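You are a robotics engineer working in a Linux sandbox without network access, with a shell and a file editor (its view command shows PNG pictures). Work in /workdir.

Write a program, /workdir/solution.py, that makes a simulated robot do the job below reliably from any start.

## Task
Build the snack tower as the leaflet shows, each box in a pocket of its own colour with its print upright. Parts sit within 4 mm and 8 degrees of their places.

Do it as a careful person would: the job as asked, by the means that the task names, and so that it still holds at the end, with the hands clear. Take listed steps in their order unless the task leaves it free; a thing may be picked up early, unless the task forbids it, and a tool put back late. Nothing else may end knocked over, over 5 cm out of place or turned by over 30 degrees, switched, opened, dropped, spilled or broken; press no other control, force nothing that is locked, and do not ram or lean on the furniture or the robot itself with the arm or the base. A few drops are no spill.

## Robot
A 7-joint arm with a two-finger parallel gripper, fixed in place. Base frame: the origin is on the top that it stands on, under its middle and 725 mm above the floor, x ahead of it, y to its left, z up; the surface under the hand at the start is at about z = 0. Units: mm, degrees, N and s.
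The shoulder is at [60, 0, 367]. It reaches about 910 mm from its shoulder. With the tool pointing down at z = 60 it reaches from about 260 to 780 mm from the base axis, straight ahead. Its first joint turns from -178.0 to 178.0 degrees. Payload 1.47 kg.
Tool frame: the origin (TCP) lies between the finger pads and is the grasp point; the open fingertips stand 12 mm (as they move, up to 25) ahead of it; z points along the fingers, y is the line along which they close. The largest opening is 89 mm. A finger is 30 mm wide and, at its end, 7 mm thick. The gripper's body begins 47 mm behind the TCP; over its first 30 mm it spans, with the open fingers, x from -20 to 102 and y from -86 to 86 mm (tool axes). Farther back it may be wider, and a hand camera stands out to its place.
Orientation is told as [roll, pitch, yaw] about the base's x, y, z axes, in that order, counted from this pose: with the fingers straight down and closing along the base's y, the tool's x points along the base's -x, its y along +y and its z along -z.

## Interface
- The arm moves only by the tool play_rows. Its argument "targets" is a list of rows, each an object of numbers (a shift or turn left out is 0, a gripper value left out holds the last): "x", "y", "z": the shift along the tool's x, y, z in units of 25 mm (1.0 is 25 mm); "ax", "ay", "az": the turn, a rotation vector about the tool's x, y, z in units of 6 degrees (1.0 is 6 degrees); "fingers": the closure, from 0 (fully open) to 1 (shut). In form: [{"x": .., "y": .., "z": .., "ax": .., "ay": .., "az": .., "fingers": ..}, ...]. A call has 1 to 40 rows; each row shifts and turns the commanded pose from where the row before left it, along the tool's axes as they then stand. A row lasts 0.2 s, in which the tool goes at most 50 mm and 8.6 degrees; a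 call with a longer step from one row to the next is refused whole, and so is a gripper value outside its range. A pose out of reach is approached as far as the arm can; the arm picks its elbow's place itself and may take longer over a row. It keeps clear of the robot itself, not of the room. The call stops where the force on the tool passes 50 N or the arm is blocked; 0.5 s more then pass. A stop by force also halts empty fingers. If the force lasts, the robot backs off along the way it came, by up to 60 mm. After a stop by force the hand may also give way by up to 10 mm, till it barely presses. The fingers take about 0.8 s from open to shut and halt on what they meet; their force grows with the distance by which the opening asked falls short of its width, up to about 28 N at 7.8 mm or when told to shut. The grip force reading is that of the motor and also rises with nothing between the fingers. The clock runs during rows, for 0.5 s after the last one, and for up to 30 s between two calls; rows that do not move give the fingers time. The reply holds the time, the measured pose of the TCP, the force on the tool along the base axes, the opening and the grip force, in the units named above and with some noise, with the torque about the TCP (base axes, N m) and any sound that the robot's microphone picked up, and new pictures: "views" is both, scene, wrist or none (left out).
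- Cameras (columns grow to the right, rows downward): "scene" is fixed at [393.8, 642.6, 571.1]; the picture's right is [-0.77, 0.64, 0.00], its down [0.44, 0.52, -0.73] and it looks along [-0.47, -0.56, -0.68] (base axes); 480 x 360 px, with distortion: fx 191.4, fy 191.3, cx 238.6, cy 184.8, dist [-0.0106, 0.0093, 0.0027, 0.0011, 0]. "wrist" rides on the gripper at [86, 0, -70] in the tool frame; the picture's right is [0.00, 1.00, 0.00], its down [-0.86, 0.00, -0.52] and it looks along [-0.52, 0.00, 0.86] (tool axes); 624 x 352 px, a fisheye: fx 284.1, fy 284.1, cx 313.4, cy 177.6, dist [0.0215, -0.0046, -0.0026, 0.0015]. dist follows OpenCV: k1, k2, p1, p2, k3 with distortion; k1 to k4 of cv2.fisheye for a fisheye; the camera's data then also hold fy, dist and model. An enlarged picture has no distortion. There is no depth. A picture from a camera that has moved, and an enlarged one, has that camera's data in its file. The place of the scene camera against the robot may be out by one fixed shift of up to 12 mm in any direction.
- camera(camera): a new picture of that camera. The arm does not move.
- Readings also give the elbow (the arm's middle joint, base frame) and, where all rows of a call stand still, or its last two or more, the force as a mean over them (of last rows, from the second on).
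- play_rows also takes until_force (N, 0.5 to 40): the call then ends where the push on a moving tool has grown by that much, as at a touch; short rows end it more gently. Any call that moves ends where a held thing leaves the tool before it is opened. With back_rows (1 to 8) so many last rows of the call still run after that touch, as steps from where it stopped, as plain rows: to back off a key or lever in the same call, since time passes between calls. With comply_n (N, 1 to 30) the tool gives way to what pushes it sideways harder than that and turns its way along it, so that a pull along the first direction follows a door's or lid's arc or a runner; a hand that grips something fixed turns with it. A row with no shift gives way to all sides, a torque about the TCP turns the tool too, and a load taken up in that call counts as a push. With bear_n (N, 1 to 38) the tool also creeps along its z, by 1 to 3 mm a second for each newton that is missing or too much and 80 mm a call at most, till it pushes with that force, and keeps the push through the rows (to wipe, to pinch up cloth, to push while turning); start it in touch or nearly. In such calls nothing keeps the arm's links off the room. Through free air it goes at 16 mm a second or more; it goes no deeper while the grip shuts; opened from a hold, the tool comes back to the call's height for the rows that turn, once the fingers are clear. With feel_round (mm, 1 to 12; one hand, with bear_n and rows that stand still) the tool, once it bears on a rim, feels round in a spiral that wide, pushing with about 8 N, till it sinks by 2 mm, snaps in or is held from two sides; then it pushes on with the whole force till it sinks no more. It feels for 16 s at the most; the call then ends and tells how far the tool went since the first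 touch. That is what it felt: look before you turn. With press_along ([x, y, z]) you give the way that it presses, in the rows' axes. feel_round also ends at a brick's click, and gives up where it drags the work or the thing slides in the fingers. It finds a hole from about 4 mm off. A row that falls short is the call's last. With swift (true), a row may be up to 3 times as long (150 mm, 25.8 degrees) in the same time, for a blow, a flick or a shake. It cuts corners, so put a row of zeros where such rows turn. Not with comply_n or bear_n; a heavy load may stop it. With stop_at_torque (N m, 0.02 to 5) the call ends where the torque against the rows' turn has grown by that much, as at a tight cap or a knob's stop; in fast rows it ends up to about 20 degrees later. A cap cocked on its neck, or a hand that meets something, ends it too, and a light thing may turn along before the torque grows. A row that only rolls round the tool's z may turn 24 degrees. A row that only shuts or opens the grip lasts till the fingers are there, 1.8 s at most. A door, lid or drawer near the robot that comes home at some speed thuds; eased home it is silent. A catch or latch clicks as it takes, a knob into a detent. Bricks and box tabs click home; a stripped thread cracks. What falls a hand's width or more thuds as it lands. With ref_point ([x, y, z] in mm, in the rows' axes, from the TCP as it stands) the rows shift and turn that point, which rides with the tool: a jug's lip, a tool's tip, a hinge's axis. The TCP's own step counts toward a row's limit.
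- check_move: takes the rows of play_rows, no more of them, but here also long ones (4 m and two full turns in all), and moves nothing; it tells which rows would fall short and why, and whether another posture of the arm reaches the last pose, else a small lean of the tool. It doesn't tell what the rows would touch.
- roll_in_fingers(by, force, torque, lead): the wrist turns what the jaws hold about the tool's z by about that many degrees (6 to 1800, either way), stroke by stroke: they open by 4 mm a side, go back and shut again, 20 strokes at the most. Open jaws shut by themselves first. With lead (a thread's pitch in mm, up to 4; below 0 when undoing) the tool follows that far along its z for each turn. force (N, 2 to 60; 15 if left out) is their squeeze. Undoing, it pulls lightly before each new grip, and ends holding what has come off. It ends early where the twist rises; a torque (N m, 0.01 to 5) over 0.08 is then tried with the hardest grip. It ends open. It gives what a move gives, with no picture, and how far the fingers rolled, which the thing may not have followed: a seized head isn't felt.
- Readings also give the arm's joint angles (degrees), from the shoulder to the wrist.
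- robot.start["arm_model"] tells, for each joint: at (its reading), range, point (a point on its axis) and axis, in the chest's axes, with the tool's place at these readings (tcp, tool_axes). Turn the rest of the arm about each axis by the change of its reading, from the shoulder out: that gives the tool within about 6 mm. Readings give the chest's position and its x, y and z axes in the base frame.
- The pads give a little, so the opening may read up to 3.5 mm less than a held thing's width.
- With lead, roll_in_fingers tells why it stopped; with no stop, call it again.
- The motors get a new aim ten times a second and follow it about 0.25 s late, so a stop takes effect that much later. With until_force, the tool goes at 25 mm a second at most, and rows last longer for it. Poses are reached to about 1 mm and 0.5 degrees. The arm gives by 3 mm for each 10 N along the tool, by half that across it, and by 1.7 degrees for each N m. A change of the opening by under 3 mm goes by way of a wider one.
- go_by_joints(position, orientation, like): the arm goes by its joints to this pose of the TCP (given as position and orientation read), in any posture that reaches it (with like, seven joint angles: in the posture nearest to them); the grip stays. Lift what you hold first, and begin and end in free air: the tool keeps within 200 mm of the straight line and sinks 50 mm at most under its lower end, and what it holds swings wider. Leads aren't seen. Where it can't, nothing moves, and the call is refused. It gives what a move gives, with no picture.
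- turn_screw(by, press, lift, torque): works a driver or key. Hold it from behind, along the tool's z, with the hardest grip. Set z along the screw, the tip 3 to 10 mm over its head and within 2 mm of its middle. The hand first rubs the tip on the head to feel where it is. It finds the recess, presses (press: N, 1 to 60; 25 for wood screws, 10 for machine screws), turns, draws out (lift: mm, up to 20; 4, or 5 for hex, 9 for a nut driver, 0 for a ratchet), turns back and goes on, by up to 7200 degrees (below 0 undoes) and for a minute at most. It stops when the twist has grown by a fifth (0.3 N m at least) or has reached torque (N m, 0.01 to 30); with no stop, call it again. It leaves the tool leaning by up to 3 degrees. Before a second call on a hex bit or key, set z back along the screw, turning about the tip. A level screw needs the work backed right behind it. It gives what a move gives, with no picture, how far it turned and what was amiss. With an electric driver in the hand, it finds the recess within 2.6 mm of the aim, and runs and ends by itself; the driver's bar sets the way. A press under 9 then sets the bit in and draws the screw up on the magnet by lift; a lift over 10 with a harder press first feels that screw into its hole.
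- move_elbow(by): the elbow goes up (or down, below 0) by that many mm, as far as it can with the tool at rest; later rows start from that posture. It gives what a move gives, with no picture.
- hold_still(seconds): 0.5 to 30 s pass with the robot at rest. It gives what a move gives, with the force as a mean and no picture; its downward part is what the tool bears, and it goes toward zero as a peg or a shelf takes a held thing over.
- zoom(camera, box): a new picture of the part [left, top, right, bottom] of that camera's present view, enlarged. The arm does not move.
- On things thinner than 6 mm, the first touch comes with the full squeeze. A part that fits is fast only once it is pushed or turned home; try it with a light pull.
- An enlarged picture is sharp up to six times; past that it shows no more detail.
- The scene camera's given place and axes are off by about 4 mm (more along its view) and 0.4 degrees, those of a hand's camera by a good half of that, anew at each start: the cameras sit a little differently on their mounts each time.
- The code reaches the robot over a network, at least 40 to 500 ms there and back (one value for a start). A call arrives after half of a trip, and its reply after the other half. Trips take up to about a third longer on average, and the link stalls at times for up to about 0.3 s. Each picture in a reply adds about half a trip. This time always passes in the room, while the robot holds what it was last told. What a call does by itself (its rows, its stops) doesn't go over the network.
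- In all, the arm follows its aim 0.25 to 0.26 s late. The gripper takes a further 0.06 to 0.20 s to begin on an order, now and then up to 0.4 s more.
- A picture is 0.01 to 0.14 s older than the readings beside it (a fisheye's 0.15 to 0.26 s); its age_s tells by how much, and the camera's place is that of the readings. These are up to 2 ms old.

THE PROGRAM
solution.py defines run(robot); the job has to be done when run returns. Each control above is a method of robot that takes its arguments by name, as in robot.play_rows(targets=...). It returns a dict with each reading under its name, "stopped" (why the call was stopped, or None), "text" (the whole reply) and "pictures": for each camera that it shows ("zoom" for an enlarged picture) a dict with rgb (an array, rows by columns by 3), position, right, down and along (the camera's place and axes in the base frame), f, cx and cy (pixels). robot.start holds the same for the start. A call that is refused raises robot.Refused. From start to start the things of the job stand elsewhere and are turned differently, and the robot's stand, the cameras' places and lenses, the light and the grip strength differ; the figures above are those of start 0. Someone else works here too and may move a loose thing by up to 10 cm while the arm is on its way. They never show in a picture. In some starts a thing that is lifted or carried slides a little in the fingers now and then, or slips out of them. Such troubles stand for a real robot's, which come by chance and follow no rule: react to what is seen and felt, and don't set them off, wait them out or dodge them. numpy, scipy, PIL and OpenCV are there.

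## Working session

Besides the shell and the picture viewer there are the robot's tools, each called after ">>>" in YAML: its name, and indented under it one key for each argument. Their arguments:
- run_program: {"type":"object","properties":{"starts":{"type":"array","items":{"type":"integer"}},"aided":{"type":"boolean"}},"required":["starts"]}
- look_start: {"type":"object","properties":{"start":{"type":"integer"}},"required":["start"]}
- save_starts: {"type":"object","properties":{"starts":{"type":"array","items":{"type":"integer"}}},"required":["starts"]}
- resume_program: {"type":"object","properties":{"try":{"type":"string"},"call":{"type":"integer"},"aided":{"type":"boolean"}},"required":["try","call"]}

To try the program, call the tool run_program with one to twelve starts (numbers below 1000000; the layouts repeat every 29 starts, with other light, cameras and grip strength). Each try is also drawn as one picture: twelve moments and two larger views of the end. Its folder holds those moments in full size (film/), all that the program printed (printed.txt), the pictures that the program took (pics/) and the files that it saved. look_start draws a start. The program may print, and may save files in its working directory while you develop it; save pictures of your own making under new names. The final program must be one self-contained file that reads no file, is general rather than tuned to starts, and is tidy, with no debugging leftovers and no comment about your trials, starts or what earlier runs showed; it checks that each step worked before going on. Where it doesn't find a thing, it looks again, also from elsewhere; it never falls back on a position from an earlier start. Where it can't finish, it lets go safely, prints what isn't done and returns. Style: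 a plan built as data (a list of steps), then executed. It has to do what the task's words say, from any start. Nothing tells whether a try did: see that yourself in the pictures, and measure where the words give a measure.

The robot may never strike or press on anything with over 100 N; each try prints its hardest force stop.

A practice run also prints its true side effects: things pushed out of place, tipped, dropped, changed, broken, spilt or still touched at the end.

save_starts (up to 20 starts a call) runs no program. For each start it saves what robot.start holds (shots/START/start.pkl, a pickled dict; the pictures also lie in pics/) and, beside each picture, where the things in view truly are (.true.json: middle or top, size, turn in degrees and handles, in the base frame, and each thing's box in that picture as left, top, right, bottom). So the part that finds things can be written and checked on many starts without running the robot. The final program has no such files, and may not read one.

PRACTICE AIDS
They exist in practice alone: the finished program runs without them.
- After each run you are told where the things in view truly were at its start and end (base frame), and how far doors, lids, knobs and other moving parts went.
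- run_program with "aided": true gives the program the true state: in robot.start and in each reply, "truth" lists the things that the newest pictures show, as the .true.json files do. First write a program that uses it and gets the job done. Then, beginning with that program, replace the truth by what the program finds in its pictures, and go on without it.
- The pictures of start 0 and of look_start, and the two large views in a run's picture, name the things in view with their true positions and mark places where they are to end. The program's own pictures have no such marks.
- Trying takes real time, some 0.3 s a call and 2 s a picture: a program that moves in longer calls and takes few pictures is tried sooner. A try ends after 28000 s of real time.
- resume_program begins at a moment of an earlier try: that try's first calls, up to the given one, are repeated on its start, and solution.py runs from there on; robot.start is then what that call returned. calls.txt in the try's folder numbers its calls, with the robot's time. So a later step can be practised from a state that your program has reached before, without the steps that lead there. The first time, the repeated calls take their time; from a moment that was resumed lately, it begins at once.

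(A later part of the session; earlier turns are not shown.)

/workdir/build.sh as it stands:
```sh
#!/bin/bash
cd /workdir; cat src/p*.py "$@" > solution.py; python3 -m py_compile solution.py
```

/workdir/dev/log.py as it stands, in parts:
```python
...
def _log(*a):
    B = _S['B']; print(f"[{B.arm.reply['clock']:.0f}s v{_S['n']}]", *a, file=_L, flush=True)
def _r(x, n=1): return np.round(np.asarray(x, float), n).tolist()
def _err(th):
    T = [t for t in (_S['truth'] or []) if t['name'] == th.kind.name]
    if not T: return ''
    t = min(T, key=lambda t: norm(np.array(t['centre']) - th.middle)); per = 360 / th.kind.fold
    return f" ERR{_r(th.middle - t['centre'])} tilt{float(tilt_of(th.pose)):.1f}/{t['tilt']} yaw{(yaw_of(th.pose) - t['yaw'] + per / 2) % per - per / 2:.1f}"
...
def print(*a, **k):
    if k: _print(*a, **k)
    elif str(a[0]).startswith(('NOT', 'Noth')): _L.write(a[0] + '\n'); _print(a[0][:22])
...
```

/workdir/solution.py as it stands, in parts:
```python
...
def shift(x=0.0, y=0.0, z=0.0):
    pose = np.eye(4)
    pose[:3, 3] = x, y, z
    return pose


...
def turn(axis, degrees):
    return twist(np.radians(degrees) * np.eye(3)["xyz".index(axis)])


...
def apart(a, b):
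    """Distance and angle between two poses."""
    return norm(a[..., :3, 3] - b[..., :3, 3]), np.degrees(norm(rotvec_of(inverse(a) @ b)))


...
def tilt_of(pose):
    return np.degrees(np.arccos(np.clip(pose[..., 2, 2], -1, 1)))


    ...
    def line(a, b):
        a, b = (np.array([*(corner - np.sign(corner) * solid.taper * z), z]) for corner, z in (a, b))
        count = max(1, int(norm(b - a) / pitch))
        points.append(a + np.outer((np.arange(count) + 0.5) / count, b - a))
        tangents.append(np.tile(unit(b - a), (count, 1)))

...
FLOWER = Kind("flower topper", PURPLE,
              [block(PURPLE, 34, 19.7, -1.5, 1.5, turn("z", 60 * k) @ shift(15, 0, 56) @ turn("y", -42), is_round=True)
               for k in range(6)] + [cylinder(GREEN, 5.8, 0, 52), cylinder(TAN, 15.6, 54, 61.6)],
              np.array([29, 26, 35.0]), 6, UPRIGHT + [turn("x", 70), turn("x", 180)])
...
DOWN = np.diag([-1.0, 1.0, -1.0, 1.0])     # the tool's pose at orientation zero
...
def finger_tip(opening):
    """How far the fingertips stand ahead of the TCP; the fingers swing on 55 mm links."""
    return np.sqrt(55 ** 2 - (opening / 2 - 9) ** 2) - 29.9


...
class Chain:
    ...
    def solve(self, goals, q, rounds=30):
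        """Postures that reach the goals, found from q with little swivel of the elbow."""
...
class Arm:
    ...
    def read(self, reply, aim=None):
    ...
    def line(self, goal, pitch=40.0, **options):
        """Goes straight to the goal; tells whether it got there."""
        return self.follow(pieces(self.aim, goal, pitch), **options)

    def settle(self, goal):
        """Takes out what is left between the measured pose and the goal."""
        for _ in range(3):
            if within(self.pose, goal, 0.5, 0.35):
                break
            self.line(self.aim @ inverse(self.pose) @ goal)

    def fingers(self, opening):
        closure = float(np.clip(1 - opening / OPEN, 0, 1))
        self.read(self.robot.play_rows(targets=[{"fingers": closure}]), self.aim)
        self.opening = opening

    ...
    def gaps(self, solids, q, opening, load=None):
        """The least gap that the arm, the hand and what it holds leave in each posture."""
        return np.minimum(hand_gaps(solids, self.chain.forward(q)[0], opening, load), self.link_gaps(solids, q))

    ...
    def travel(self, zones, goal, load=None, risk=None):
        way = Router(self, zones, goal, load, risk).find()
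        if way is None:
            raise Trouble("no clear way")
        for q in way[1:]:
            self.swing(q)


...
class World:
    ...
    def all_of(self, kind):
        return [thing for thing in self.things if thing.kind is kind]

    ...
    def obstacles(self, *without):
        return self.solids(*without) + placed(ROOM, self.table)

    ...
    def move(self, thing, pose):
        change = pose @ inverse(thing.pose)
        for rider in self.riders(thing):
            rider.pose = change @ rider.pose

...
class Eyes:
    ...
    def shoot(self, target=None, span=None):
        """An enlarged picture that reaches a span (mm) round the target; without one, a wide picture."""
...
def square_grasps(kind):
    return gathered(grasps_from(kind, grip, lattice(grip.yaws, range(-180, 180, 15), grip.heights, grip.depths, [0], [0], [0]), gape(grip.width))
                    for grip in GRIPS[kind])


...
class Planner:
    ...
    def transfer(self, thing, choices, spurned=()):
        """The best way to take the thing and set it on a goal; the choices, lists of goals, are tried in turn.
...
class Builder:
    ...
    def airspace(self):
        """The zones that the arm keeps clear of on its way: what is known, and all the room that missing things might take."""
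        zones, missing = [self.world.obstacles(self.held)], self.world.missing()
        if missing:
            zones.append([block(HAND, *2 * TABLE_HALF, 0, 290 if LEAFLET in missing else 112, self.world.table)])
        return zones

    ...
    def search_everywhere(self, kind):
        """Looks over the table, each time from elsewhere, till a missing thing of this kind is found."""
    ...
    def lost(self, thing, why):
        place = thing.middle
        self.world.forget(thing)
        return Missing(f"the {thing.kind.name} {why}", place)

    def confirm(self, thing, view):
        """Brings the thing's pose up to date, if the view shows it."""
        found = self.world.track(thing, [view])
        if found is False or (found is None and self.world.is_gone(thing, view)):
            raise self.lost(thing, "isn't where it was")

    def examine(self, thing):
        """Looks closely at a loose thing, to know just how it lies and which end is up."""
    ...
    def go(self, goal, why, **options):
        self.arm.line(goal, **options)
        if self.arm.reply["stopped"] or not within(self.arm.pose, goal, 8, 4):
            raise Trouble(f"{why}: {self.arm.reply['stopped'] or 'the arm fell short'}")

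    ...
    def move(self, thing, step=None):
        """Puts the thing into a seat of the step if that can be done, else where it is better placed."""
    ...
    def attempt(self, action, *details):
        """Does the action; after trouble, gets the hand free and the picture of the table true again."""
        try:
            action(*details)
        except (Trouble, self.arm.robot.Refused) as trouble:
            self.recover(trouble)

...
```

View /tmp/m.png

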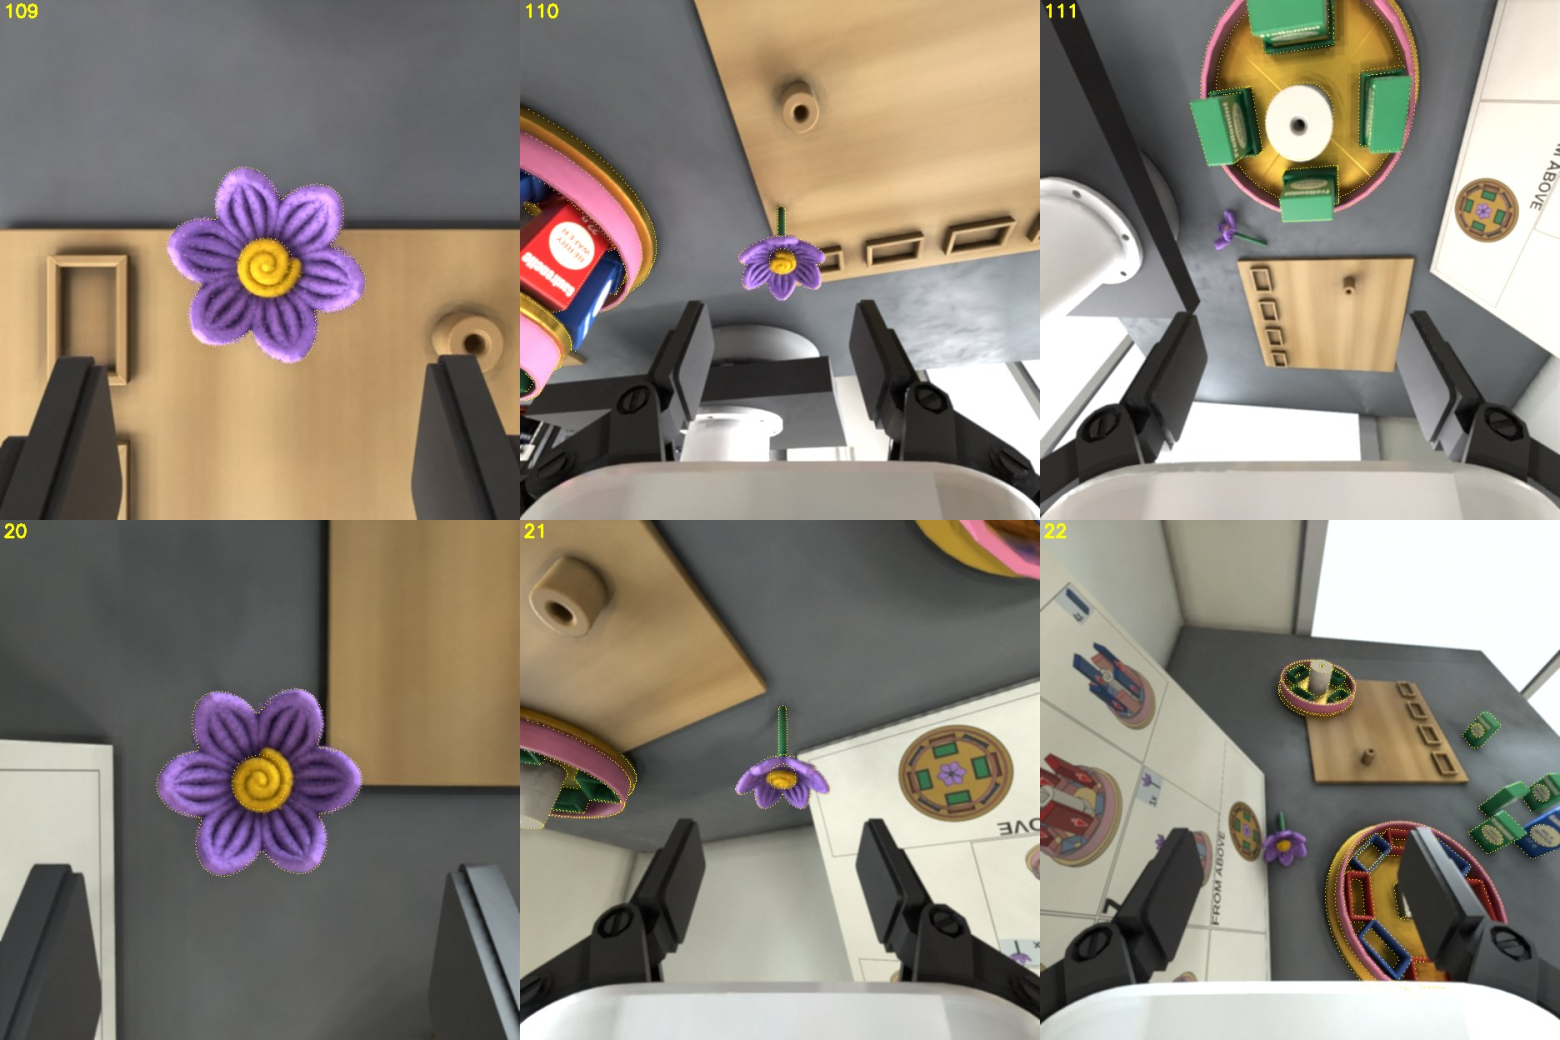

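```bash
cd /workdir; cat > dev/bloomtest.py <<'EOF'


# ======== development only: grip the standing flower again and again
def _bloom(s):
    arm, W, R = s.arm, s.world, np.random.default_rng(int(abs(s.arm.q[0]) * 1e4))
    if not W.all_of(FLOWER): return s.search_everywhere(FLOWER)
    th = W.all_of(FLOWER)[0]; s.examine(th)
    if tilt_of(th.pose) > 20: return s.move(th)
    m = s.planner.transfer(th, [[(th.pose, 0)]])
    if m is None or m.width != 52: return s.move(th)
    arm.fingers(66); arm.travel(s.airspace(), m.to_take); s.confirm(th, s.eyes.shoot())
    yaw0 = np.round(np.degrees(np.arctan2(m.grasp[1, 1], m.grasp[0, 1])) - 90); away = arm.aim
    sign = np.sign((turn('z', -yaw0) @ m.grasp)[0, 2]) or 1
    def pose(lean, depth): return th.pose @ shift(z=66) @ turn('z', yaw0) @ turn('y', -sign * lean) @ DOWN @ shift(z=depth - finger_tip(52))
    _log('planned', _r(apart(pose(15, 8), th.pose @ m.grasp)), _err(th))
    arm.line(th.pose @ m.grasp, pitch=5, until_force=5)
    solids = W.obstacles(th); first = 1
    for block_ in range(12):
        lean, depth = R.choice([15, 30]), R.choice([8, 8, 12, 16])
        g = pose(lean, depth); q, ok = arm.chain.solve(g[None], arm.q[None])
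        if not ok[0] or arm.gaps(solids, q, 66)[0] < 6: continue
        arm.line(g, pitch=5); arm.settle(g); aim = arm.aim
        for k in range(6):
            if time.time() - _S['t0'] > 2300: return
            d = R.normal(0, (0.9, 0.6, 0.9)).clip(-2, 2); yw = R.normal(0, 0.7); var = R.choice(list('AABC'))
            c = (th.pose @ shift(z=66))[:3, 3]
            arm.line(shift(*c) @ turn('z', yw) @ shift(*-c) @ aim @ shift(*d))
            ws, txt = [], ''
            for o in {'A': [40], 'B': [55.5, 48.5, 40], 'C': [47]}[var]:
                arm.fingers(o); ws.append(arm.width); txt += arm.reply['text']
            good = 49 < arm.width < 56
            _log('GRIP', var, lean, depth, 'first' if first else 'again', _r(d), _r(yw), ws, 'F', _r(arm.reply['force']), arm.reply['gripper_force'], 'thud' if 'thud' in txt else '', 'ok' if good else 'BAD')
            first = 0
            arm.fingers(66)
            if not good:
                s.go(arm.aim @ shift(z=-60), 'back'); _S['was'] = th.middle
                raise s.lost(th, 'is gone')
    s.go(arm.aim @ shift(z=-60), 'back')
def _build(s):
    for _ in range(40):
        if time.time() - _S['t0'] > 2300: return
        s.attempt(_bloom, s)
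        F = s.world.all_of(FLOWER)
        if _S.get('was') is not None: _log('FLEW', _r(F[0].middle - _S['was'], 0) if F else 'lost'); _S['was'] = None
        if not F: _S['lost'] = _S.get('lost', 0) + 1
        if _S.get('lost', 0) > 1: return
Builder.build = _build
EOF
./build.sh dev/log.py dev/bloomtest.py; python3 dev/names.py solution.py; OMP_NUM_THREADS=1 python3 - <<'EOF'
exec(open('/workdir/dev/lib.py').read())
G=square_grasps(FLOWER)
for g,w,c in list(zip(G.poses,G.widths,G.costs)):
    if w==52 and c<0.5 and 180-tilt_of(g)<31:
        yaw0=np.round(np.degrees(np.arctan2(g[1,1],g[0,1]))-90); sign=np.sign((turn('z',-yaw0)@g)[0,2]) or 1
        best=min(((sum(apart(shift(z=66)@turn('z',yaw0)@turn('y',-sign*l)@DOWN@shift(z=d-finger_tip(52)),g)),l,d) for l in(0,15,30) for d in (8,12,16)))
        if yaw0 in (0,60): print(yaw0,sign,np.round(best,1),round(c,3))
EOF
```

```text
undefined []
unused ['os', '_views', '_tr']
0.0 1.0 [ 0. 30. 16.] 0.0
0.0 1.0 [ 0. 30. 12.] 0.0
0.0 1.0 [ 0. 30.  8.] 0.0
0.0 1.0 [ 0. 15. 16.] 0.0
0.0 1.0 [ 0. 15. 12.] 0.0
0.0 1.0 [ 0. 15.  8.] 0.0
60.0 1.0 [ 0. 30. 16.] 0.0
60.0 1.0 [ 0. 30. 12.] 0.0
60.0 1.0 [ 0. 30.  8.] 0.0
60.0 1.0 [ 0. 15. 16.] 0.0
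60.0 1.0 [ 0. 15. 12.] 0.0
60.0 1.0 [ 0. 15.  8.] 0.0
```

>>> run_program:
  starts: [81,28,4,80,82,83,84,87,88,89,79,90]
  aided: true

```text
start 81: the program ran to its end; ended at 765 s after 211 calls; force stops 0; side effects: none; picture: runs/021_start81/film.png
truly, at the start (base frame, mm): tower base middle [315.0, -360.0, 19.0], turned 27.0 degrees; centre post middle [530.0, 95.0, 50.0], turned -136.0 degrees; red wafer box middle [448.0, 76.0, 40.0], turned 99.0 degrees; blue wafer box middle [314.0, 114.0, 48.0], turned -165.0 degrees; red wafer box middle [460.0, -29.0, 9.0], turned 106.0 degrees; blue wafer box middle [323.0, -105.0, 48.0], turned -24.0 degrees; red wafer box middle [387.0, 78.0, 48.0], turned 88.0 degrees; blue wafer box middle [439.0, -142.0, 40.0], turned 88.0 degrees; red wafer box middle [227.0, 75.0, 48.0], turned -52.0 degrees; blue wafer box middle [261.0, -154.0, 40.0], turned -174.0 degrees; green mint box middle [127.0, -273.0, 28.0], turned -28.0 degrees; green mint box middle [441.0, -508.0, 9.0], turned -19.0 degrees; green mint box middle [31.0, -558.0, 28.0], turned 112.0 degrees; green mint box middle [106.0, -414.0, 28.0], turned 145.0 degrees; upper tier middle [382.0, -738.0, 37.0], turned 3.0 degrees; flower topper middle [227.0, -749.0, 43.0], turned -113.0 degrees
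truly, at the end (base frame, mm): tower base middle [315.0, -360.0, 19.0], turned 27.0 degrees; centre post middle [530.0, 95.0, 50.0], turned -136.0 degrees; red wafer box middle [448.0, 76.0, 40.0], turned 99.0 degrees; blue wafer box middle [314.0, 114.0, 48.0], turned -165.0 degrees; red wafer box middle [460.0, -29.0, 9.0], turned 106.0 degrees; blue wafer box middle [323.0, -105.0, 48.0], turned -24.0 degrees; red wafer box middle [387.0, 78.0, 48.0], turned 88.0 degrees; blue wafer box middle [439.0, -142.0, 40.0], turned 88.0 degrees; red wafer box middle [227.0, 75.0, 48.0], turned -52.0 degrees; blue wafer box middle [261.0, -154.0, 40.0], turned -174.0 degrees; green mint box middle [127.0, -273.0, 28.0], turned -28.0 degrees; green mint box middle [441.0, -508.0, 9.0], turned -19.0 degrees; green mint box middle [31.0, -558.0, 28.0], turned 112.0 degrees; green mint box middle [106.0, -414.0, 28.0], turned 145.0 degrees; upper tier middle [382.0, -739.0, 37.0], turned 3.0 degrees; flower topper middle [196.0, -749.0, 18.0], turned 103.0 degrees
NOT DONE: centre post 
NOT DONE: red boxes in
NOT DONE: blue boxes i
NOT DONE: upper tier o
NOT DONE: green boxes 
NOT DONE: flower into

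start 28: the program ran to its end; ended at 874 s after 475 calls; force stops 0; side effects: none; picture: runs/021_start28/film.png
truly, at the start (base frame, mm): tower base middle [314.0, 96.0, 19.0], turned -89.0 degrees; centre post middle [237.0, 323.0, 58.0], turned 39.0 degrees; red wafer box middle [151.0, 586.0, 40.0], turned 124.0 degrees; blue wafer box middle [240.0, 501.0, 48.0], turned -165.0 degrees; red wafer box middle [518.0, 430.0, 40.0], turned 106.0 degrees; blue wafer box middle [297.0, 515.0, 48.0], turned -9.0 degrees; red wafer box middle [330.0, 459.0, 48.0], turned -94.0 degrees; blue wafer box middle [157.0, 307.0, 48.0], turned 25.0 degrees; red wafer box middle [199.0, 434.0, 48.0], turned -30.0 degrees; blue wafer box middle [462.0, 586.0, 40.0], turned 32.0 degrees; green mint box middle [177.0, 15.0, 28.0], turned 3.0 degrees; green mint box middle [203.0, -35.0, 28.0], turned 13.0 degrees; green mint box middle [100.0, -255.0, 28.0], turned 66.0 degrees; green mint box middle [406.0, -63.0, 9.0], turned 16.0 degrees; upper tier middle [358.0, -358.0, 37.0], turned -150.0 degrees; flower topper middle [278.0, -114.0, 43.0], turned -73.0 degrees
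truly, at the end (base frame, mm): tower base middle [314.0, 96.0, 19.0], turned -89.0 degrees; centre post middle [237.0, 323.0, 58.0], turned 39.0 degrees; red wafer box middle [151.0, 586.0, 40.0], turned 124.0 degrees; blue wafer box middle [240.0, 501.0, 48.0], turned -165.0 degrees; red wafer box middle [518.0, 430.0, 40.0], turned 106.0 degrees; blue wafer box middle [297.0, 515.0, 48.0], turned -9.0 degrees; red wafer box middle [330.0, 459.0, 48.0], turned -94.0 degrees; blue wafer box middle [157.0, 307.0, 48.0], turned 25.0 degrees; red wafer box middle [199.0, 434.0, 48.0], turned -30.0 degrees; blue wafer box middle [462.0, 586.0, 40.0], turned 32.0 degrees; green mint box middle [177.0, 15.0, 28.0], turned 3.0 degrees; green mint box middle [203.0, -35.0, 28.0], turned 13.0 degrees; green mint box middle [100.0, -255.0, 28.0], turned 66.0 degrees; green mint box middle [406.0, -63.0, 9.0], turned 16.0 degrees; upper tier middle [358.0, -358.0, 37.0], turned -150.0 degrees; flower topper middle [557.0, -257.0, 35.0], turned -30.0 degrees
NOT DONE: centre post 
NOT DONE: red boxes in
NOT DONE: blue boxes i
NOT DONE: upper tier o
NOT DONE: green boxes 
NOT DONE: flower into

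start 4: the program ran to its end; ended at 1020 s after 534 calls; force stops 0; side effects: none; picture: runs/021_start4/film.png
truly, at the start (base frame, mm): tower base middle [336.0, -323.0, 19.0], turned -7.0 degrees; centre post middle [133.0, -307.0, 50.0], turned 103.0 degrees; red wafer box middle [403.0, 164.0, 40.0], turned 140.0 degrees; blue wafer box middle [402.0, -124.0, 48.0], turned 170.0 degrees; red wafer box middle [169.0, 163.0, 40.0], turned -177.0 degrees; blue wafer box middle [131.0, -390.0, 40.0], turned -64.0 degrees; red wafer box middle [427.0, 46.0, 48.0], turned 104.0 degrees; blue wafer box middle [370.0, 191.0, 9.0], turned -29.0 degrees; red wafer box middle [350.0, -173.0, 40.0], turned -54.0 degrees; blue wafer box middle [257.0, 83.0, 48.0], turned -60.0 degrees; green mint box middle [194.0, -398.0, 28.0], turned 113.0 degrees; green mint box middle [109.0, -600.0, 28.0], turned 101.0 degrees; green mint box middle [69.0, -462.0, 28.0], turned 90.0 degrees; green mint box middle [150.0, -452.0, 28.0], turned 18.0 degrees; upper tier middle [401.0, -715.0, 37.0], turned 134.0 degrees; flower topper middle [452.0, -501.0, 35.0], turned -178.0 degrees
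truly, at the end (base frame, mm): tower base middle [336.0, -323.0, 19.0], turned -7.0 degrees; centre post middle [133.0, -307.0, 50.0], turned 103.0 degrees; red wafer box middle [403.0, 164.0, 40.0], turned 140.0 degrees; blue wafer box middle [402.0, -124.0, 48.0], turned 170.0 degrees; red wafer box middle [169.0, 163.0, 40.0], turned -177.0 degrees; blue wafer box middle [131.0, -390.0, 40.0], turned -64.0 degrees; red wafer box middle [427.0, 46.0, 48.0], turned 104.0 degrees; blue wafer box middle [370.0, 191.0, 9.0], turned -29.0 degrees; red wafer box middle [350.0, -173.0, 40.0], turned -54.0 degrees; blue wafer box middle [257.0, 83.0, 48.0], turned -60.0 degrees; green mint box middle [194.0, -398.0, 28.0], turned 113.0 degrees; green mint box middle [109.0, -600.0, 28.0], turned 101.0 degrees; green mint box middle [69.0, -462.0, 28.0], turned 90.0 degrees; green mint box middle [150.0, -452.0, 28.0], turned 18.0 degrees; upper tier middle [401.0, -715.0, 37.0], turned 134.0 degrees; flower topper middle [-35.0, -544.0, 35.0], turned 120.0 degrees
NOT DONE: centre post 
NOT DONE: red boxes in
NOT DONE: blue boxes i
NOT DONE: upper tier o
NOT DONE: green boxes 
NOT DONE: flower into

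start 80: the program ran to its end; ended at 973 s after 512 calls; force stops 0; side effects: none; picture: runs/021_start80/film.png
truly, at the start (base frame, mm): tower base middle [336.0, -279.0, 19.0], turned -18.0 degrees; centre post middle [496.0, 162.0, 50.0], turned 74.0 degrees; red wafer box middle [224.0, 241.0, 9.0], turned 34.0 degrees; blue wafer box middle [246.0, 23.0, 48.0], turned 148.0 degrees; red wafer box middle [412.0, -121.0, 40.0], turned -176.0 degrees; blue wafer box middle [320.0, 237.0, 9.0], turned -166.0 degrees; red wafer box middle [139.0, -290.0, 40.0], turned 150.0 degrees; blue wafer box middle [237.0, -71.0, 48.0], turned 175.0 degrees; red wafer box middle [256.0, 79.0, 48.0], turned 54.0 degrees; blue wafer box middle [406.0, -21.0, 48.0], turned -80.0 degrees; green mint box middle [373.0, -485.0, 36.0], turned -70.0 degrees; green mint box middle [122.0, -372.0, 28.0], turned 97.0 degrees; green mint box middle [127.0, -773.0, 28.0], turned -44.0 degrees; green mint box middle [188.0, -799.0, 28.0], turned -123.0 degrees; upper tier middle [441.0, -600.0, 37.0], turned 3.0 degrees; flower topper middle [81.0, -553.0, 35.0], turned 37.0 degrees
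truly, at the end (base frame, mm): tower base middle [336.0, -279.0, 19.0], turned -18.0 degrees; centre post middle [496.0, 162.0, 50.0], turned 74.0 degrees; red wafer box middle [224.0, 241.0, 9.0], turned 34.0 degrees; blue wafer box middle [246.0, 23.0, 48.0], turned 148.0 degrees; red wafer box middle [412.0, -121.0, 40.0], turned -176.0 degrees; blue wafer box middle [320.0, 237.0, 9.0], turned -166.0 degrees; red wafer box middle [139.0, -290.0, 40.0], turned 150.0 degrees; blue wafer box middle [237.0, -71.0, 48.0], turned 175.0 degrees; red wafer box middle [256.0, 79.0, 48.0], turned 54.0 degrees; blue wafer box middle [406.0, -21.0, 48.0], turned -80.0 degrees; green mint box middle [373.0, -485.0, 36.0], turned -70.0 degrees; green mint box middle [122.0, -372.0, 28.0], turned 97.0 degrees; green mint box middle [127.0, -773.0, 28.0], turned -44.0 degrees; green mint box middle [188.0, -799.0, 28.0], turned -123.0 degrees; upper tier middle [441.0, -600.0, 37.0], turned 3.0 degrees; flower topper middle [-34.0, -496.0, 35.0], turned -60.0 degrees
NOT DONE: centre post 
NOT DONE: red boxes in
NOT DONE: blue boxes i
NOT DONE: upper tier o
NOT DONE: green boxes 
NOT DONE: flower into

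start 82: the program ran to its end; ended at 1020 s after 526 calls; force stops 0; side effects: none; picture: runs/021_start82/film.png
truly, at the start (base frame, mm): tower base middle [444.0, -9.0, 19.0], turned -45.0 degrees; centre post middle [475.0, 162.0, 50.0], turned 153.0 degrees; red wafer box middle [402.0, 396.0, 40.0], turned 48.0 degrees; blue wafer box middle [1.0, 300.0, 40.0], turned -80.0 degrees; red wafer box middle [368.0, 109.0, 15.0], turned 4.0 degrees; blue wafer box middle [277.0, -143.0, 40.0], turned 76.0 degrees; red wafer box middle [249.0, 95.0, 48.0], turned -25.0 degrees; blue wafer box middle [445.0, 355.0, 40.0], turned -74.0 degrees; red wafer box middle [467.0, 194.0, 20.0], turned 177.0 degrees; blue wafer box middle [301.0, 40.0, 40.0], turned 14.0 degrees; green mint box middle [614.0, 17.0, 28.0], turned -169.0 degrees; green mint box middle [668.0, -168.0, 36.0], turned -177.0 degrees; green mint box middle [514.0, -432.0, 28.0], turned 180.0 degrees; green mint box middle [759.0, -344.0, 36.0], turned -39.0 degrees; upper tier middle [348.0, -272.0, 29.0], turned 97.0 degrees; flower topper middle [588.0, -71.0, 35.0], turned -142.0 degrees
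truly, at the end (base frame, mm): tower base middle [444.0, -9.0, 19.0], turned -45.0 degrees; centre post middle [475.0, 162.0, 50.0], turned 153.0 degrees; red wafer box middle [402.0, 396.0, 40.0], turned 48.0 degrees; blue wafer box middle [1.0, 300.0, 40.0], turned -80.0 degrees; red wafer box middle [368.0, 109.0, 15.0], turned 4.0 degrees; blue wafer box middle [277.0, -143.0, 40.0], turned 76.0 degrees; red wafer box middle [249.0, 95.0, 48.0], turned -25.0 degrees; blue wafer box middle [445.0, 355.0, 40.0], turned -74.0 degrees; red wafer box middle [467.0, 194.0, 20.0], turned 177.0 degrees; blue wafer box middle [301.0, 40.0, 40.0], turned 14.0 degrees; green mint box middle [614.0, 17.0, 28.0], turned -169.0 degrees; green mint box middle [668.0, -168.0, 36.0], turned -177.0 degrees; green mint box middle [514.0, -432.0, 28.0], turned 180.0 degrees; green mint box middle [759.0, -344.0, 36.0], turned -39.0 degrees; upper tier middle [348.0, -272.0, 29.0], turned 97.0 degrees; flower topper middle [390.0, -468.0, 14.0], turned 11.0 degrees
NOT DONE: centre post 
NOT DONE: red boxes in
NOT DONE: blue boxes i
NOT DONE: upper tier o
NOT DONE: green boxes 
NOT DONE: flower into

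start 83: the program ran to its end; ended at 928 s after 544 calls; force stops 0; side effects: none; picture: runs/021_start83/film.png
truly, at the start (base frame, mm): tower base middle [274.0, -299.0, 19.0], turned 180.0 degrees; centre post middle [764.0, -249.0, 50.0], turned 95.0 degrees; red wafer box middle [656.0, -344.0, 48.0], turned -134.0 degrees; blue wafer box middle [598.0, -339.0, 48.0], turned -92.0 degrees; red wafer box middle [655.0, -252.0, 48.0], turned -12.0 degrees; blue wafer box middle [482.0, -492.0, 11.0], turned 155.0 degrees; red wafer box middle [671.0, -546.0, 40.0], turned 152.0 degrees; blue wafer box middle [780.0, -388.0, 40.0], turned 70.0 degrees; red wafer box middle [421.0, -438.0, 40.0], turned -29.0 degrees; blue wafer box middle [421.0, -361.0, 40.0], turned -57.0 degrees; green mint box middle [174.0, -119.0, 28.0], turned -64.0 degrees; green mint box middle [171.0, -451.0, 28.0], turned -164.0 degrees; green mint box middle [38.0, -401.0, 36.0], turned 71.0 degrees; green mint box middle [-279.0, -267.0, 28.0], turned 121.0 degrees; flower topper middle [128.0, -221.0, 35.0], turned 2.0 degrees; snack tower leaflet middle [239.0, -587.0, 133.0], turned -178.0 degrees
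truly, at the end (base frame, mm): tower base middle [274.0, -299.0, 19.0], turned 180.0 degrees; centre post middle [764.0, -249.0, 50.0], turned 95.0 degrees; red wafer box middle [656.0, -344.0, 48.0], turned -134.0 degrees; blue wafer box middle [598.0, -339.0, 48.0], turned -92.0 degrees; red wafer box middle [655.0, -252.0, 48.0], turned -12.0 degrees; blue wafer box middle [482.0, -492.0, 11.0], turned 155.0 degrees; red wafer box middle [671.0, -546.0, 40.0], turned 152.0 degrees; blue wafer box middle [780.0, -388.0, 40.0], turned 70.0 degrees; red wafer box middle [421.0, -438.0, 40.0], turned -29.0 degrees; blue wafer box middle [421.0, -361.0, 40.0], turned -57.0 degrees; green mint box middle [174.0, -119.0, 28.0], turned -64.0 degrees; green mint box middle [171.0, -451.0, 28.0], turned -164.0 degrees; green mint box middle [38.0, -401.0, 36.0], turned 71.0 degrees; green mint box middle [-279.0, -267.0, 28.0], turned 121.0 degrees; upper tier middle [-140.0, -359.0, 37.0], turned 150.0 degrees; flower topper middle [540.0, -7.0, 35.0], turned 180.0 degrees
NOT DONE: centre post 
NOT DONE: red boxes in
NOT DONE: blue boxes i
NOT DONE: upper tier o
NOT DONE: green boxes 
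NOT DONE: flower into

start 84: the program ran to its end; ended at 961 s after 574 calls; force stops 0; side effects: none; picture: runs/021_start84/film.png
truly, at the start (base frame, mm): tower base middle [306.0, -321.0, 19.0], turned -87.0 degrees; centre post middle [370.0, -146.0, 58.0], turned -56.0 degrees; red wafer box middle [195.0, 94.0, 48.0], turned 109.0 degrees; blue wafer box middle [201.0, 191.0, 40.0], turned -54.0 degrees; red wafer box middle [78.0, -323.0, 40.0], turned 34.0 degrees; blue wafer box middle [86.0, -252.0, 40.0], turned 70.0 degrees; red wafer box middle [480.0, -126.0, 40.0], turned 150.0 degrees; blue wafer box middle [243.0, -102.0, 48.0], turned -55.0 degrees; red wafer box middle [459.0, -280.0, 40.0], turned 171.0 degrees; blue wafer box middle [442.0, 70.0, 9.0], turned 65.0 degrees; green mint box middle [328.0, -500.0, 36.0], turned -134.0 degrees; green mint box middle [76.0, -469.0, 28.0], turned 88.0 degrees; green mint box middle [61.0, -659.0, 28.0], turned 4.0 degrees; green mint box middle [201.0, -776.0, 9.0], turned 120.0 degrees; upper tier middle [369.0, -757.0, 37.0], turned -148.0 degrees; flower topper middle [101.0, -592.0, 35.0], turned -31.0 degrees
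truly, at the end (base frame, mm): tower base middle [306.0, -321.0, 19.0], turned -87.0 degrees; centre post middle [370.0, -146.0, 58.0], turned -56.0 degrees; red wafer box middle [195.0, 94.0, 48.0], turned 109.0 degrees; blue wafer box middle [201.0, 191.0, 40.0], turned -54.0 degrees; red wafer box middle [78.0, -323.0, 40.0], turned 34.0 degrees; blue wafer box middle [86.0, -252.0, 40.0], turned 70.0 degrees; red wafer box middle [480.0, -126.0, 40.0], turned 150.0 degrees; blue wafer box middle [243.0, -102.0, 48.0], turned -55.0 degrees; red wafer box middle [459.0, -280.0, 40.0], turned 171.0 degrees; blue wafer box middle [442.0, 70.0, 9.0], turned 65.0 degrees; green mint box middle [328.0, -500.0, 36.0], turned -134.0 degrees; green mint box middle [76.0, -469.0, 28.0], turned 88.0 degrees; green mint box middle [61.0, -659.0, 28.0], turned 4.0 degrees; green mint box middle [201.0, -776.0, 9.0], turned 120.0 degrees; upper tier middle [369.0, -757.0, 37.0], turned -148.0 degrees; flower topper middle [-67.0, -554.0, 14.0], turned 110.0 degrees
NOT DONE: centre post 
NOT DONE: red boxes in
NOT DONE: blue boxes i
NOT DONE: upper tier o
NOT DONE: green boxes 
NOT DONE: flower into

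start 87: the program ran to its end; ended at 792 s after 396 calls; force stops 0; side effects: none; picture: runs/021_start87/film.png
truly, at the start (base frame, mm): tower base middle [321.0, -197.0, 19.0], turned -65.0 degrees; centre post middle [577.0, 66.0, 50.0], turned -50.0 degrees; red wafer box middle [253.0, 309.0, 20.0], turned 69.0 degrees; blue wafer box middle [486.0, 109.0, 40.0], turned 35.0 degrees; red wafer box middle [316.0, -14.0, 48.0], turned 134.0 degrees; blue wafer box middle [570.0, 225.0, 40.0], turned -110.0 degrees; red wafer box middle [135.0, -289.0, 40.0], turned 66.0 degrees; blue wafer box middle [453.0, 211.0, 40.0], turned -92.0 degrees; red wafer box middle [323.0, 58.0, 48.0], turned -162.0 degrees; blue wafer box middle [209.0, 144.0, 48.0], turned -45.0 degrees; green mint box middle [150.0, -579.0, 9.0], turned 39.0 degrees; green mint box middle [262.0, -495.0, 36.0], turned -15.0 degrees; green mint box middle [74.0, -558.0, 28.0], turned -125.0 degrees; green mint box middle [434.0, -421.0, 36.0], turned 88.0 degrees; upper tier middle [372.0, -530.0, 37.0], turned -97.0 degrees; flower topper middle [289.0, -710.0, 35.0], turned -88.0 degrees
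truly, at the end (base frame, mm): tower base middle [321.0, -197.0, 19.0], turned -65.0 degrees; centre post middle [577.0, 66.0, 50.0], turned -50.0 degrees; red wafer box middle [253.0, 309.0, 20.0], turned 69.0 degrees; blue wafer box middle [486.0, 109.0, 40.0], turned 35.0 degrees; red wafer box middle [316.0, -14.0, 48.0], turned 134.0 degrees; blue wafer box middle [570.0, 225.0, 40.0], turned -110.0 degrees; red wafer box middle [135.0, -289.0, 40.0], turned 66.0 degrees; blue wafer box middle [453.0, 211.0, 40.0], turned -92.0 degrees; red wafer box middle [323.0, 58.0, 48.0], turned -162.0 degrees; blue wafer box middle [209.0, 144.0, 48.0], turned -45.0 degrees; green mint box middle [150.0, -579.0, 9.0], turned 39.0 degrees; green mint box middle [262.0, -495.0, 36.0], turned -15.0 degrees; green mint box middle [74.0, -558.0, 28.0], turned -125.0 degrees; green mint box middle [434.0, -421.0, 36.0], turned 88.0 degrees; upper tier middle [372.0, -530.0, 37.0], turned -97.0 degrees; flower topper middle [-51.0, -500.0, 14.0], turned -3.0 degrees
NOT DONE: centre post 
NOT DONE: red boxes in
NOT DONE: blue boxes i
NOT DONE: upper tier o
NOT DONE: green boxes 
NOT DONE: flower into

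start 88: the program ran to its end; ended at 962 s after 559 calls; force stops 0; side effects: none; picture: runs/021_start88/film.png
truly, at the start (base frame, mm): tower base middle [274.0, -348.0, 19.0], turned -80.0 degrees; centre post middle [354.0, -70.0, 58.0], turned 79.0 degrees; red wafer box middle [172.0, -210.0, 9.0], turned 140.0 degrees; blue wafer box middle [256.0, 34.0, 48.0], turned -130.0 degrees; red wafer box middle [237.0, -109.0, 48.0], turned -132.0 degrees; blue wafer box middle [569.0, 146.0, 40.0], turned 27.0 degrees; red wafer box middle [406.0, -101.0, 48.0], turned 65.0 degrees; blue wafer box middle [595.0, 49.0, 40.0], turned 81.0 degrees; red wafer box middle [533.0, -69.0, 40.0], turned 116.0 degrees; blue wafer box middle [378.0, 198.0, 40.0], turned 73.0 degrees; green mint box middle [456.0, -350.0, 28.0], turned -87.0 degrees; green mint box middle [147.0, -540.0, 18.0], turned -77.0 degrees; green mint box middle [413.0, -554.0, 36.0], turned 20.0 degrees; green mint box middle [344.0, -589.0, 36.0], turned 165.0 degrees; upper tier middle [430.0, -749.0, 37.0], turned -123.0 degrees; flower topper middle [114.0, -554.0, 35.0], turned 137.0 degrees
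truly, at the end (base frame, mm): tower base middle [274.0, -348.0, 19.0], turned -80.0 degrees; centre post middle [354.0, -70.0, 58.0], turned 79.0 degrees; red wafer box middle [172.0, -210.0, 9.0], turned 140.0 degrees; blue wafer box middle [256.0, 34.0, 48.0], turned -130.0 degrees; red wafer box middle [237.0, -109.0, 48.0], turned -132.0 degrees; blue wafer box middle [569.0, 146.0, 40.0], turned 27.0 degrees; red wafer box middle [406.0, -101.0, 48.0], turned 65.0 degrees; blue wafer box middle [595.0, 49.0, 40.0], turned 81.0 degrees; red wafer box middle [533.0, -69.0, 40.0], turned 116.0 degrees; blue wafer box middle [378.0, 198.0, 40.0], turned 73.0 degrees; green mint box middle [456.0, -350.0, 28.0], turned -87.0 degrees; green mint box middle [147.0, -540.0, 18.0], turned -77.0 degrees; green mint box middle [413.0, -554.0, 36.0], turned 20.0 degrees; green mint box middle [344.0, -589.0, 36.0], turned 165.0 degrees; upper tier middle [430.0, -749.0, 37.0], turned -123.0 degrees; flower topper middle [0.0, -436.0, 35.0], turned -60.0 degrees
NOT DONE: centre post 
NOT DONE: red boxes in
NOT DONE: blue boxes i
NOT DONE: upper tier o
NOT DONE: green boxes 
NOT DONE: flower into

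start 89: the program ran to its end; ended at 942 s after 566 calls; force stops 0; side effects: none; picture: runs/021_start89/film.png
truly, at the start (base frame, mm): tower base middle [308.0, -320.0, 19.0], turned -90.0 degrees; centre post middle [348.0, 73.0, 58.0], turned -136.0 degrees; red wafer box middle [332.0, -116.0, 48.0], turned -69.0 degrees; blue wafer box middle [445.0, 168.0, 40.0], turned 21.0 degrees; red wafer box middle [258.0, -175.0, 40.0], turned 171.0 degrees; blue wafer box middle [330.0, -178.0, 40.0], turned -155.0 degrees; red wafer box middle [259.0, -101.0, 48.0], turned -146.0 degrees; blue wafer box middle [517.0, -36.0, 40.0], turned 85.0 degrees; red wafer box middle [442.0, -194.0, 40.0], turned -71.0 degrees; blue wafer box middle [481.0, 30.0, 40.0], turned 78.0 degrees; green mint box middle [173.0, -407.0, 28.0], turned -109.0 degrees; green mint box middle [148.0, -726.0, 9.0], turned -100.0 degrees; green mint box middle [348.0, -627.0, 36.0], turned -155.0 degrees; green mint box middle [432.0, -463.0, 28.0], turned -124.0 degrees; upper tier middle [334.0, -784.0, 37.0], turned 61.0 degrees; flower topper middle [249.0, -467.0, 35.0], turned 102.0 degrees
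truly, at the end (base frame, mm): tower base middle [308.0, -320.0, 19.0], turned -90.0 degrees; centre post middle [348.0, 73.0, 58.0], turned -136.0 degrees; red wafer box middle [332.0, -116.0, 48.0], turned -69.0 degrees; blue wafer box middle [445.0, 168.0, 40.0], turned 21.0 degrees; red wafer box middle [258.0, -175.0, 40.0], turned 171.0 degrees; blue wafer box middle [330.0, -178.0, 40.0], turned -155.0 degrees; red wafer box middle [259.0, -101.0, 48.0], turned -146.0 degrees; blue wafer box middle [517.0, -36.0, 40.0], turned 85.0 degrees; red wafer box middle [442.0, -194.0, 40.0], turned -71.0 degrees; blue wafer box middle [481.0, 30.0, 40.0], turned 78.0 degrees; green mint box middle [173.0, -407.0, 28.0], turned -109.0 degrees; green mint box middle [148.0, -726.0, 9.0], turned -100.0 degrees; green mint box middle [348.0, -627.0, 36.0], turned -155.0 degrees; green mint box middle [432.0, -463.0, 28.0], turned -124.0 degrees; upper tier middle [334.0, -784.0, 37.0], turned 61.0 degrees; flower topper middle [34.0, -474.0, 14.0], turned 27.0 degrees
NOT DONE: centre post 
NOT DONE: red boxes in
NOT DONE: blue boxes i
NOT DONE: upper tier o
NOT DONE: green boxes 
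NOT DONE: flower into

start 79: the program ran to its end; ended at 981 s after 534 calls; force stops 0; side effects: none; picture: runs/021_start79/film.png
truly, at the start (base frame, mm): tower base middle [320.0, -311.0, 19.0], turned -85.0 degrees; centre post middle [483.0, -218.0, 21.0], turned -2.0 degrees; red wafer box middle [422.0, 2.0, 48.0], turned -59.0 degrees; blue wafer box middle [524.0, 79.0, 40.0], turned 76.0 degrees; red wafer box middle [351.0, 12.0, 48.0], turned 112.0 degrees; blue wafer box middle [94.0, -392.0, 40.0], turned 53.0 degrees; red wafer box middle [340.0, -95.0, 48.0], turned 176.0 degrees; blue wafer box middle [521.0, 13.0, 40.0], turned 124.0 degrees; red wafer box middle [251.0, -192.0, 15.0], turned 23.0 degrees; blue wafer box middle [311.0, 202.0, 20.0], turned 88.0 degrees; green mint box middle [243.0, -460.0, 28.0], turned -12.0 degrees; green mint box middle [170.0, -349.0, 28.0], turned 170.0 degrees; green mint box middle [130.0, -440.0, 28.0], turned -3.0 degrees; green mint box middle [66.0, -478.0, 28.0], turned -159.0 degrees; upper tier middle [327.0, -783.0, 37.0], turned 27.0 degrees; flower topper middle [423.0, -523.0, 43.0], turned -24.0 degrees
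truly, at the end (base frame, mm): tower base middle [320.0, -311.0, 19.0], turned -85.0 degrees; centre post middle [483.0, -218.0, 21.0], turned -2.0 degrees; red wafer box middle [422.0, 2.0, 48.0], turned -59.0 degrees; blue wafer box middle [524.0, 79.0, 40.0], turned 76.0 degrees; red wafer box middle [351.0, 12.0, 48.0], turned 112.0 degrees; blue wafer box middle [94.0, -392.0, 40.0], turned 53.0 degrees; red wafer box middle [340.0, -95.0, 48.0], turned 176.0 degrees; blue wafer box middle [521.0, 13.0, 40.0], turned 124.0 degrees; red wafer box middle [251.0, -192.0, 15.0], turned 23.0 degrees; blue wafer box middle [311.0, 202.0, 20.0], turned 88.0 degrees; green mint box middle [243.0, -460.0, 28.0], turned -12.0 degrees; green mint box middle [170.0, -349.0, 28.0], turned 170.0 degrees; green mint box middle [130.0, -440.0, 28.0], turned -3.0 degrees; green mint box middle [66.0, -478.0, 28.0], turned -159.0 degrees; upper tier middle [327.0, -783.0, 37.0], turned 27.0 degrees; flower topper middle [-35.0, -379.0, 35.0], turned -59.0 degrees
NOT DONE: centre post 
NOT DONE: red boxes in
NOT DONE: blue boxes i
NOT DONE: upper tier o
NOT DONE: green boxes 
NOT DONE: flower into

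start 90: the program ran to its end; ended at 938 s after 484 calls; force stops 0; side effects: none; picture: runs/021_start90/film.png
truly, at the start (base frame, mm): tower base middle [431.0, -20.0, 19.0], turned -49.0 degrees; centre post middle [484.0, 154.0, 50.0], turned -151.0 degrees; red wafer box middle [239.0, 102.0, 48.0], turned -50.0 degrees; blue wafer box middle [261.0, 217.0, 48.0], turned 156.0 degrees; red wafer box middle [422.0, 157.0, 9.0], turned 79.0 degrees; blue wafer box middle [393.0, 296.0, 9.0], turned 169.0 degrees; red wafer box middle [355.0, 334.0, 40.0], turned 122.0 degrees; blue wafer box middle [283.0, 396.0, 9.0], turned -54.0 degrees; red wafer box middle [283.0, 45.0, 40.0], turned -55.0 degrees; blue wafer box middle [43.0, 297.0, 40.0], turned -100.0 degrees; green mint box middle [562.0, -122.0, 28.0], turned -169.0 degrees; green mint box middle [466.0, -285.0, 28.0], turned 141.0 degrees; green mint box middle [296.0, -132.0, 28.0], turned -122.0 degrees; green mint box middle [601.0, -504.0, 28.0], turned -84.0 degrees; upper tier middle [801.0, -299.0, 37.0], turned 126.0 degrees; flower topper middle [657.0, -371.0, 43.0], turned 142.0 degrees
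truly, at the end (base frame, mm): tower base middle [431.0, -20.0, 19.0], turned -49.0 degrees; centre post middle [484.0, 154.0, 50.0], turned -151.0 degrees; red wafer box middle [239.0, 102.0, 48.0], turned -50.0 degrees; blue wafer box middle [261.0, 217.0, 48.0], turned 156.0 degrees; blue wafer box middle [393.0, 296.0, 9.0], turned 169.0 degrees; red wafer box middle [355.0, 334.0, 40.0], turned 122.0 degrees; blue wafer box middle [283.0, 396.0, 9.0], turned -54.0 degrees; red wafer box middle [283.0, 45.0, 40.0], turned -55.0 degrees; blue wafer box middle [43.0, 297.0, 40.0], turned -100.0 degrees; green mint box middle [562.0, -122.0, 28.0], turned -169.0 degrees; green mint box middle [466.0, -285.0, 28.0], turned 141.0 degrees; green mint box middle [296.0, -132.0, 28.0], turned -122.0 degrees; green mint box middle [601.0, -504.0, 28.0], turned -84.0 degrees; upper tier middle [801.0, -299.0, 37.0], turned 126.0 degrees; flower topper middle [335.0, -383.0, 35.0], turned -91.0 degrees; tier board middle [721.0, -263.0, 16.0], turned -42.0 degrees
NOT DONE: centre post 
NOT DONE: red boxes in
NOT DONE: blue boxes i
NOT DONE: upper tier o
NOT DONE: green boxes 
NOT DONE: flower into
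```

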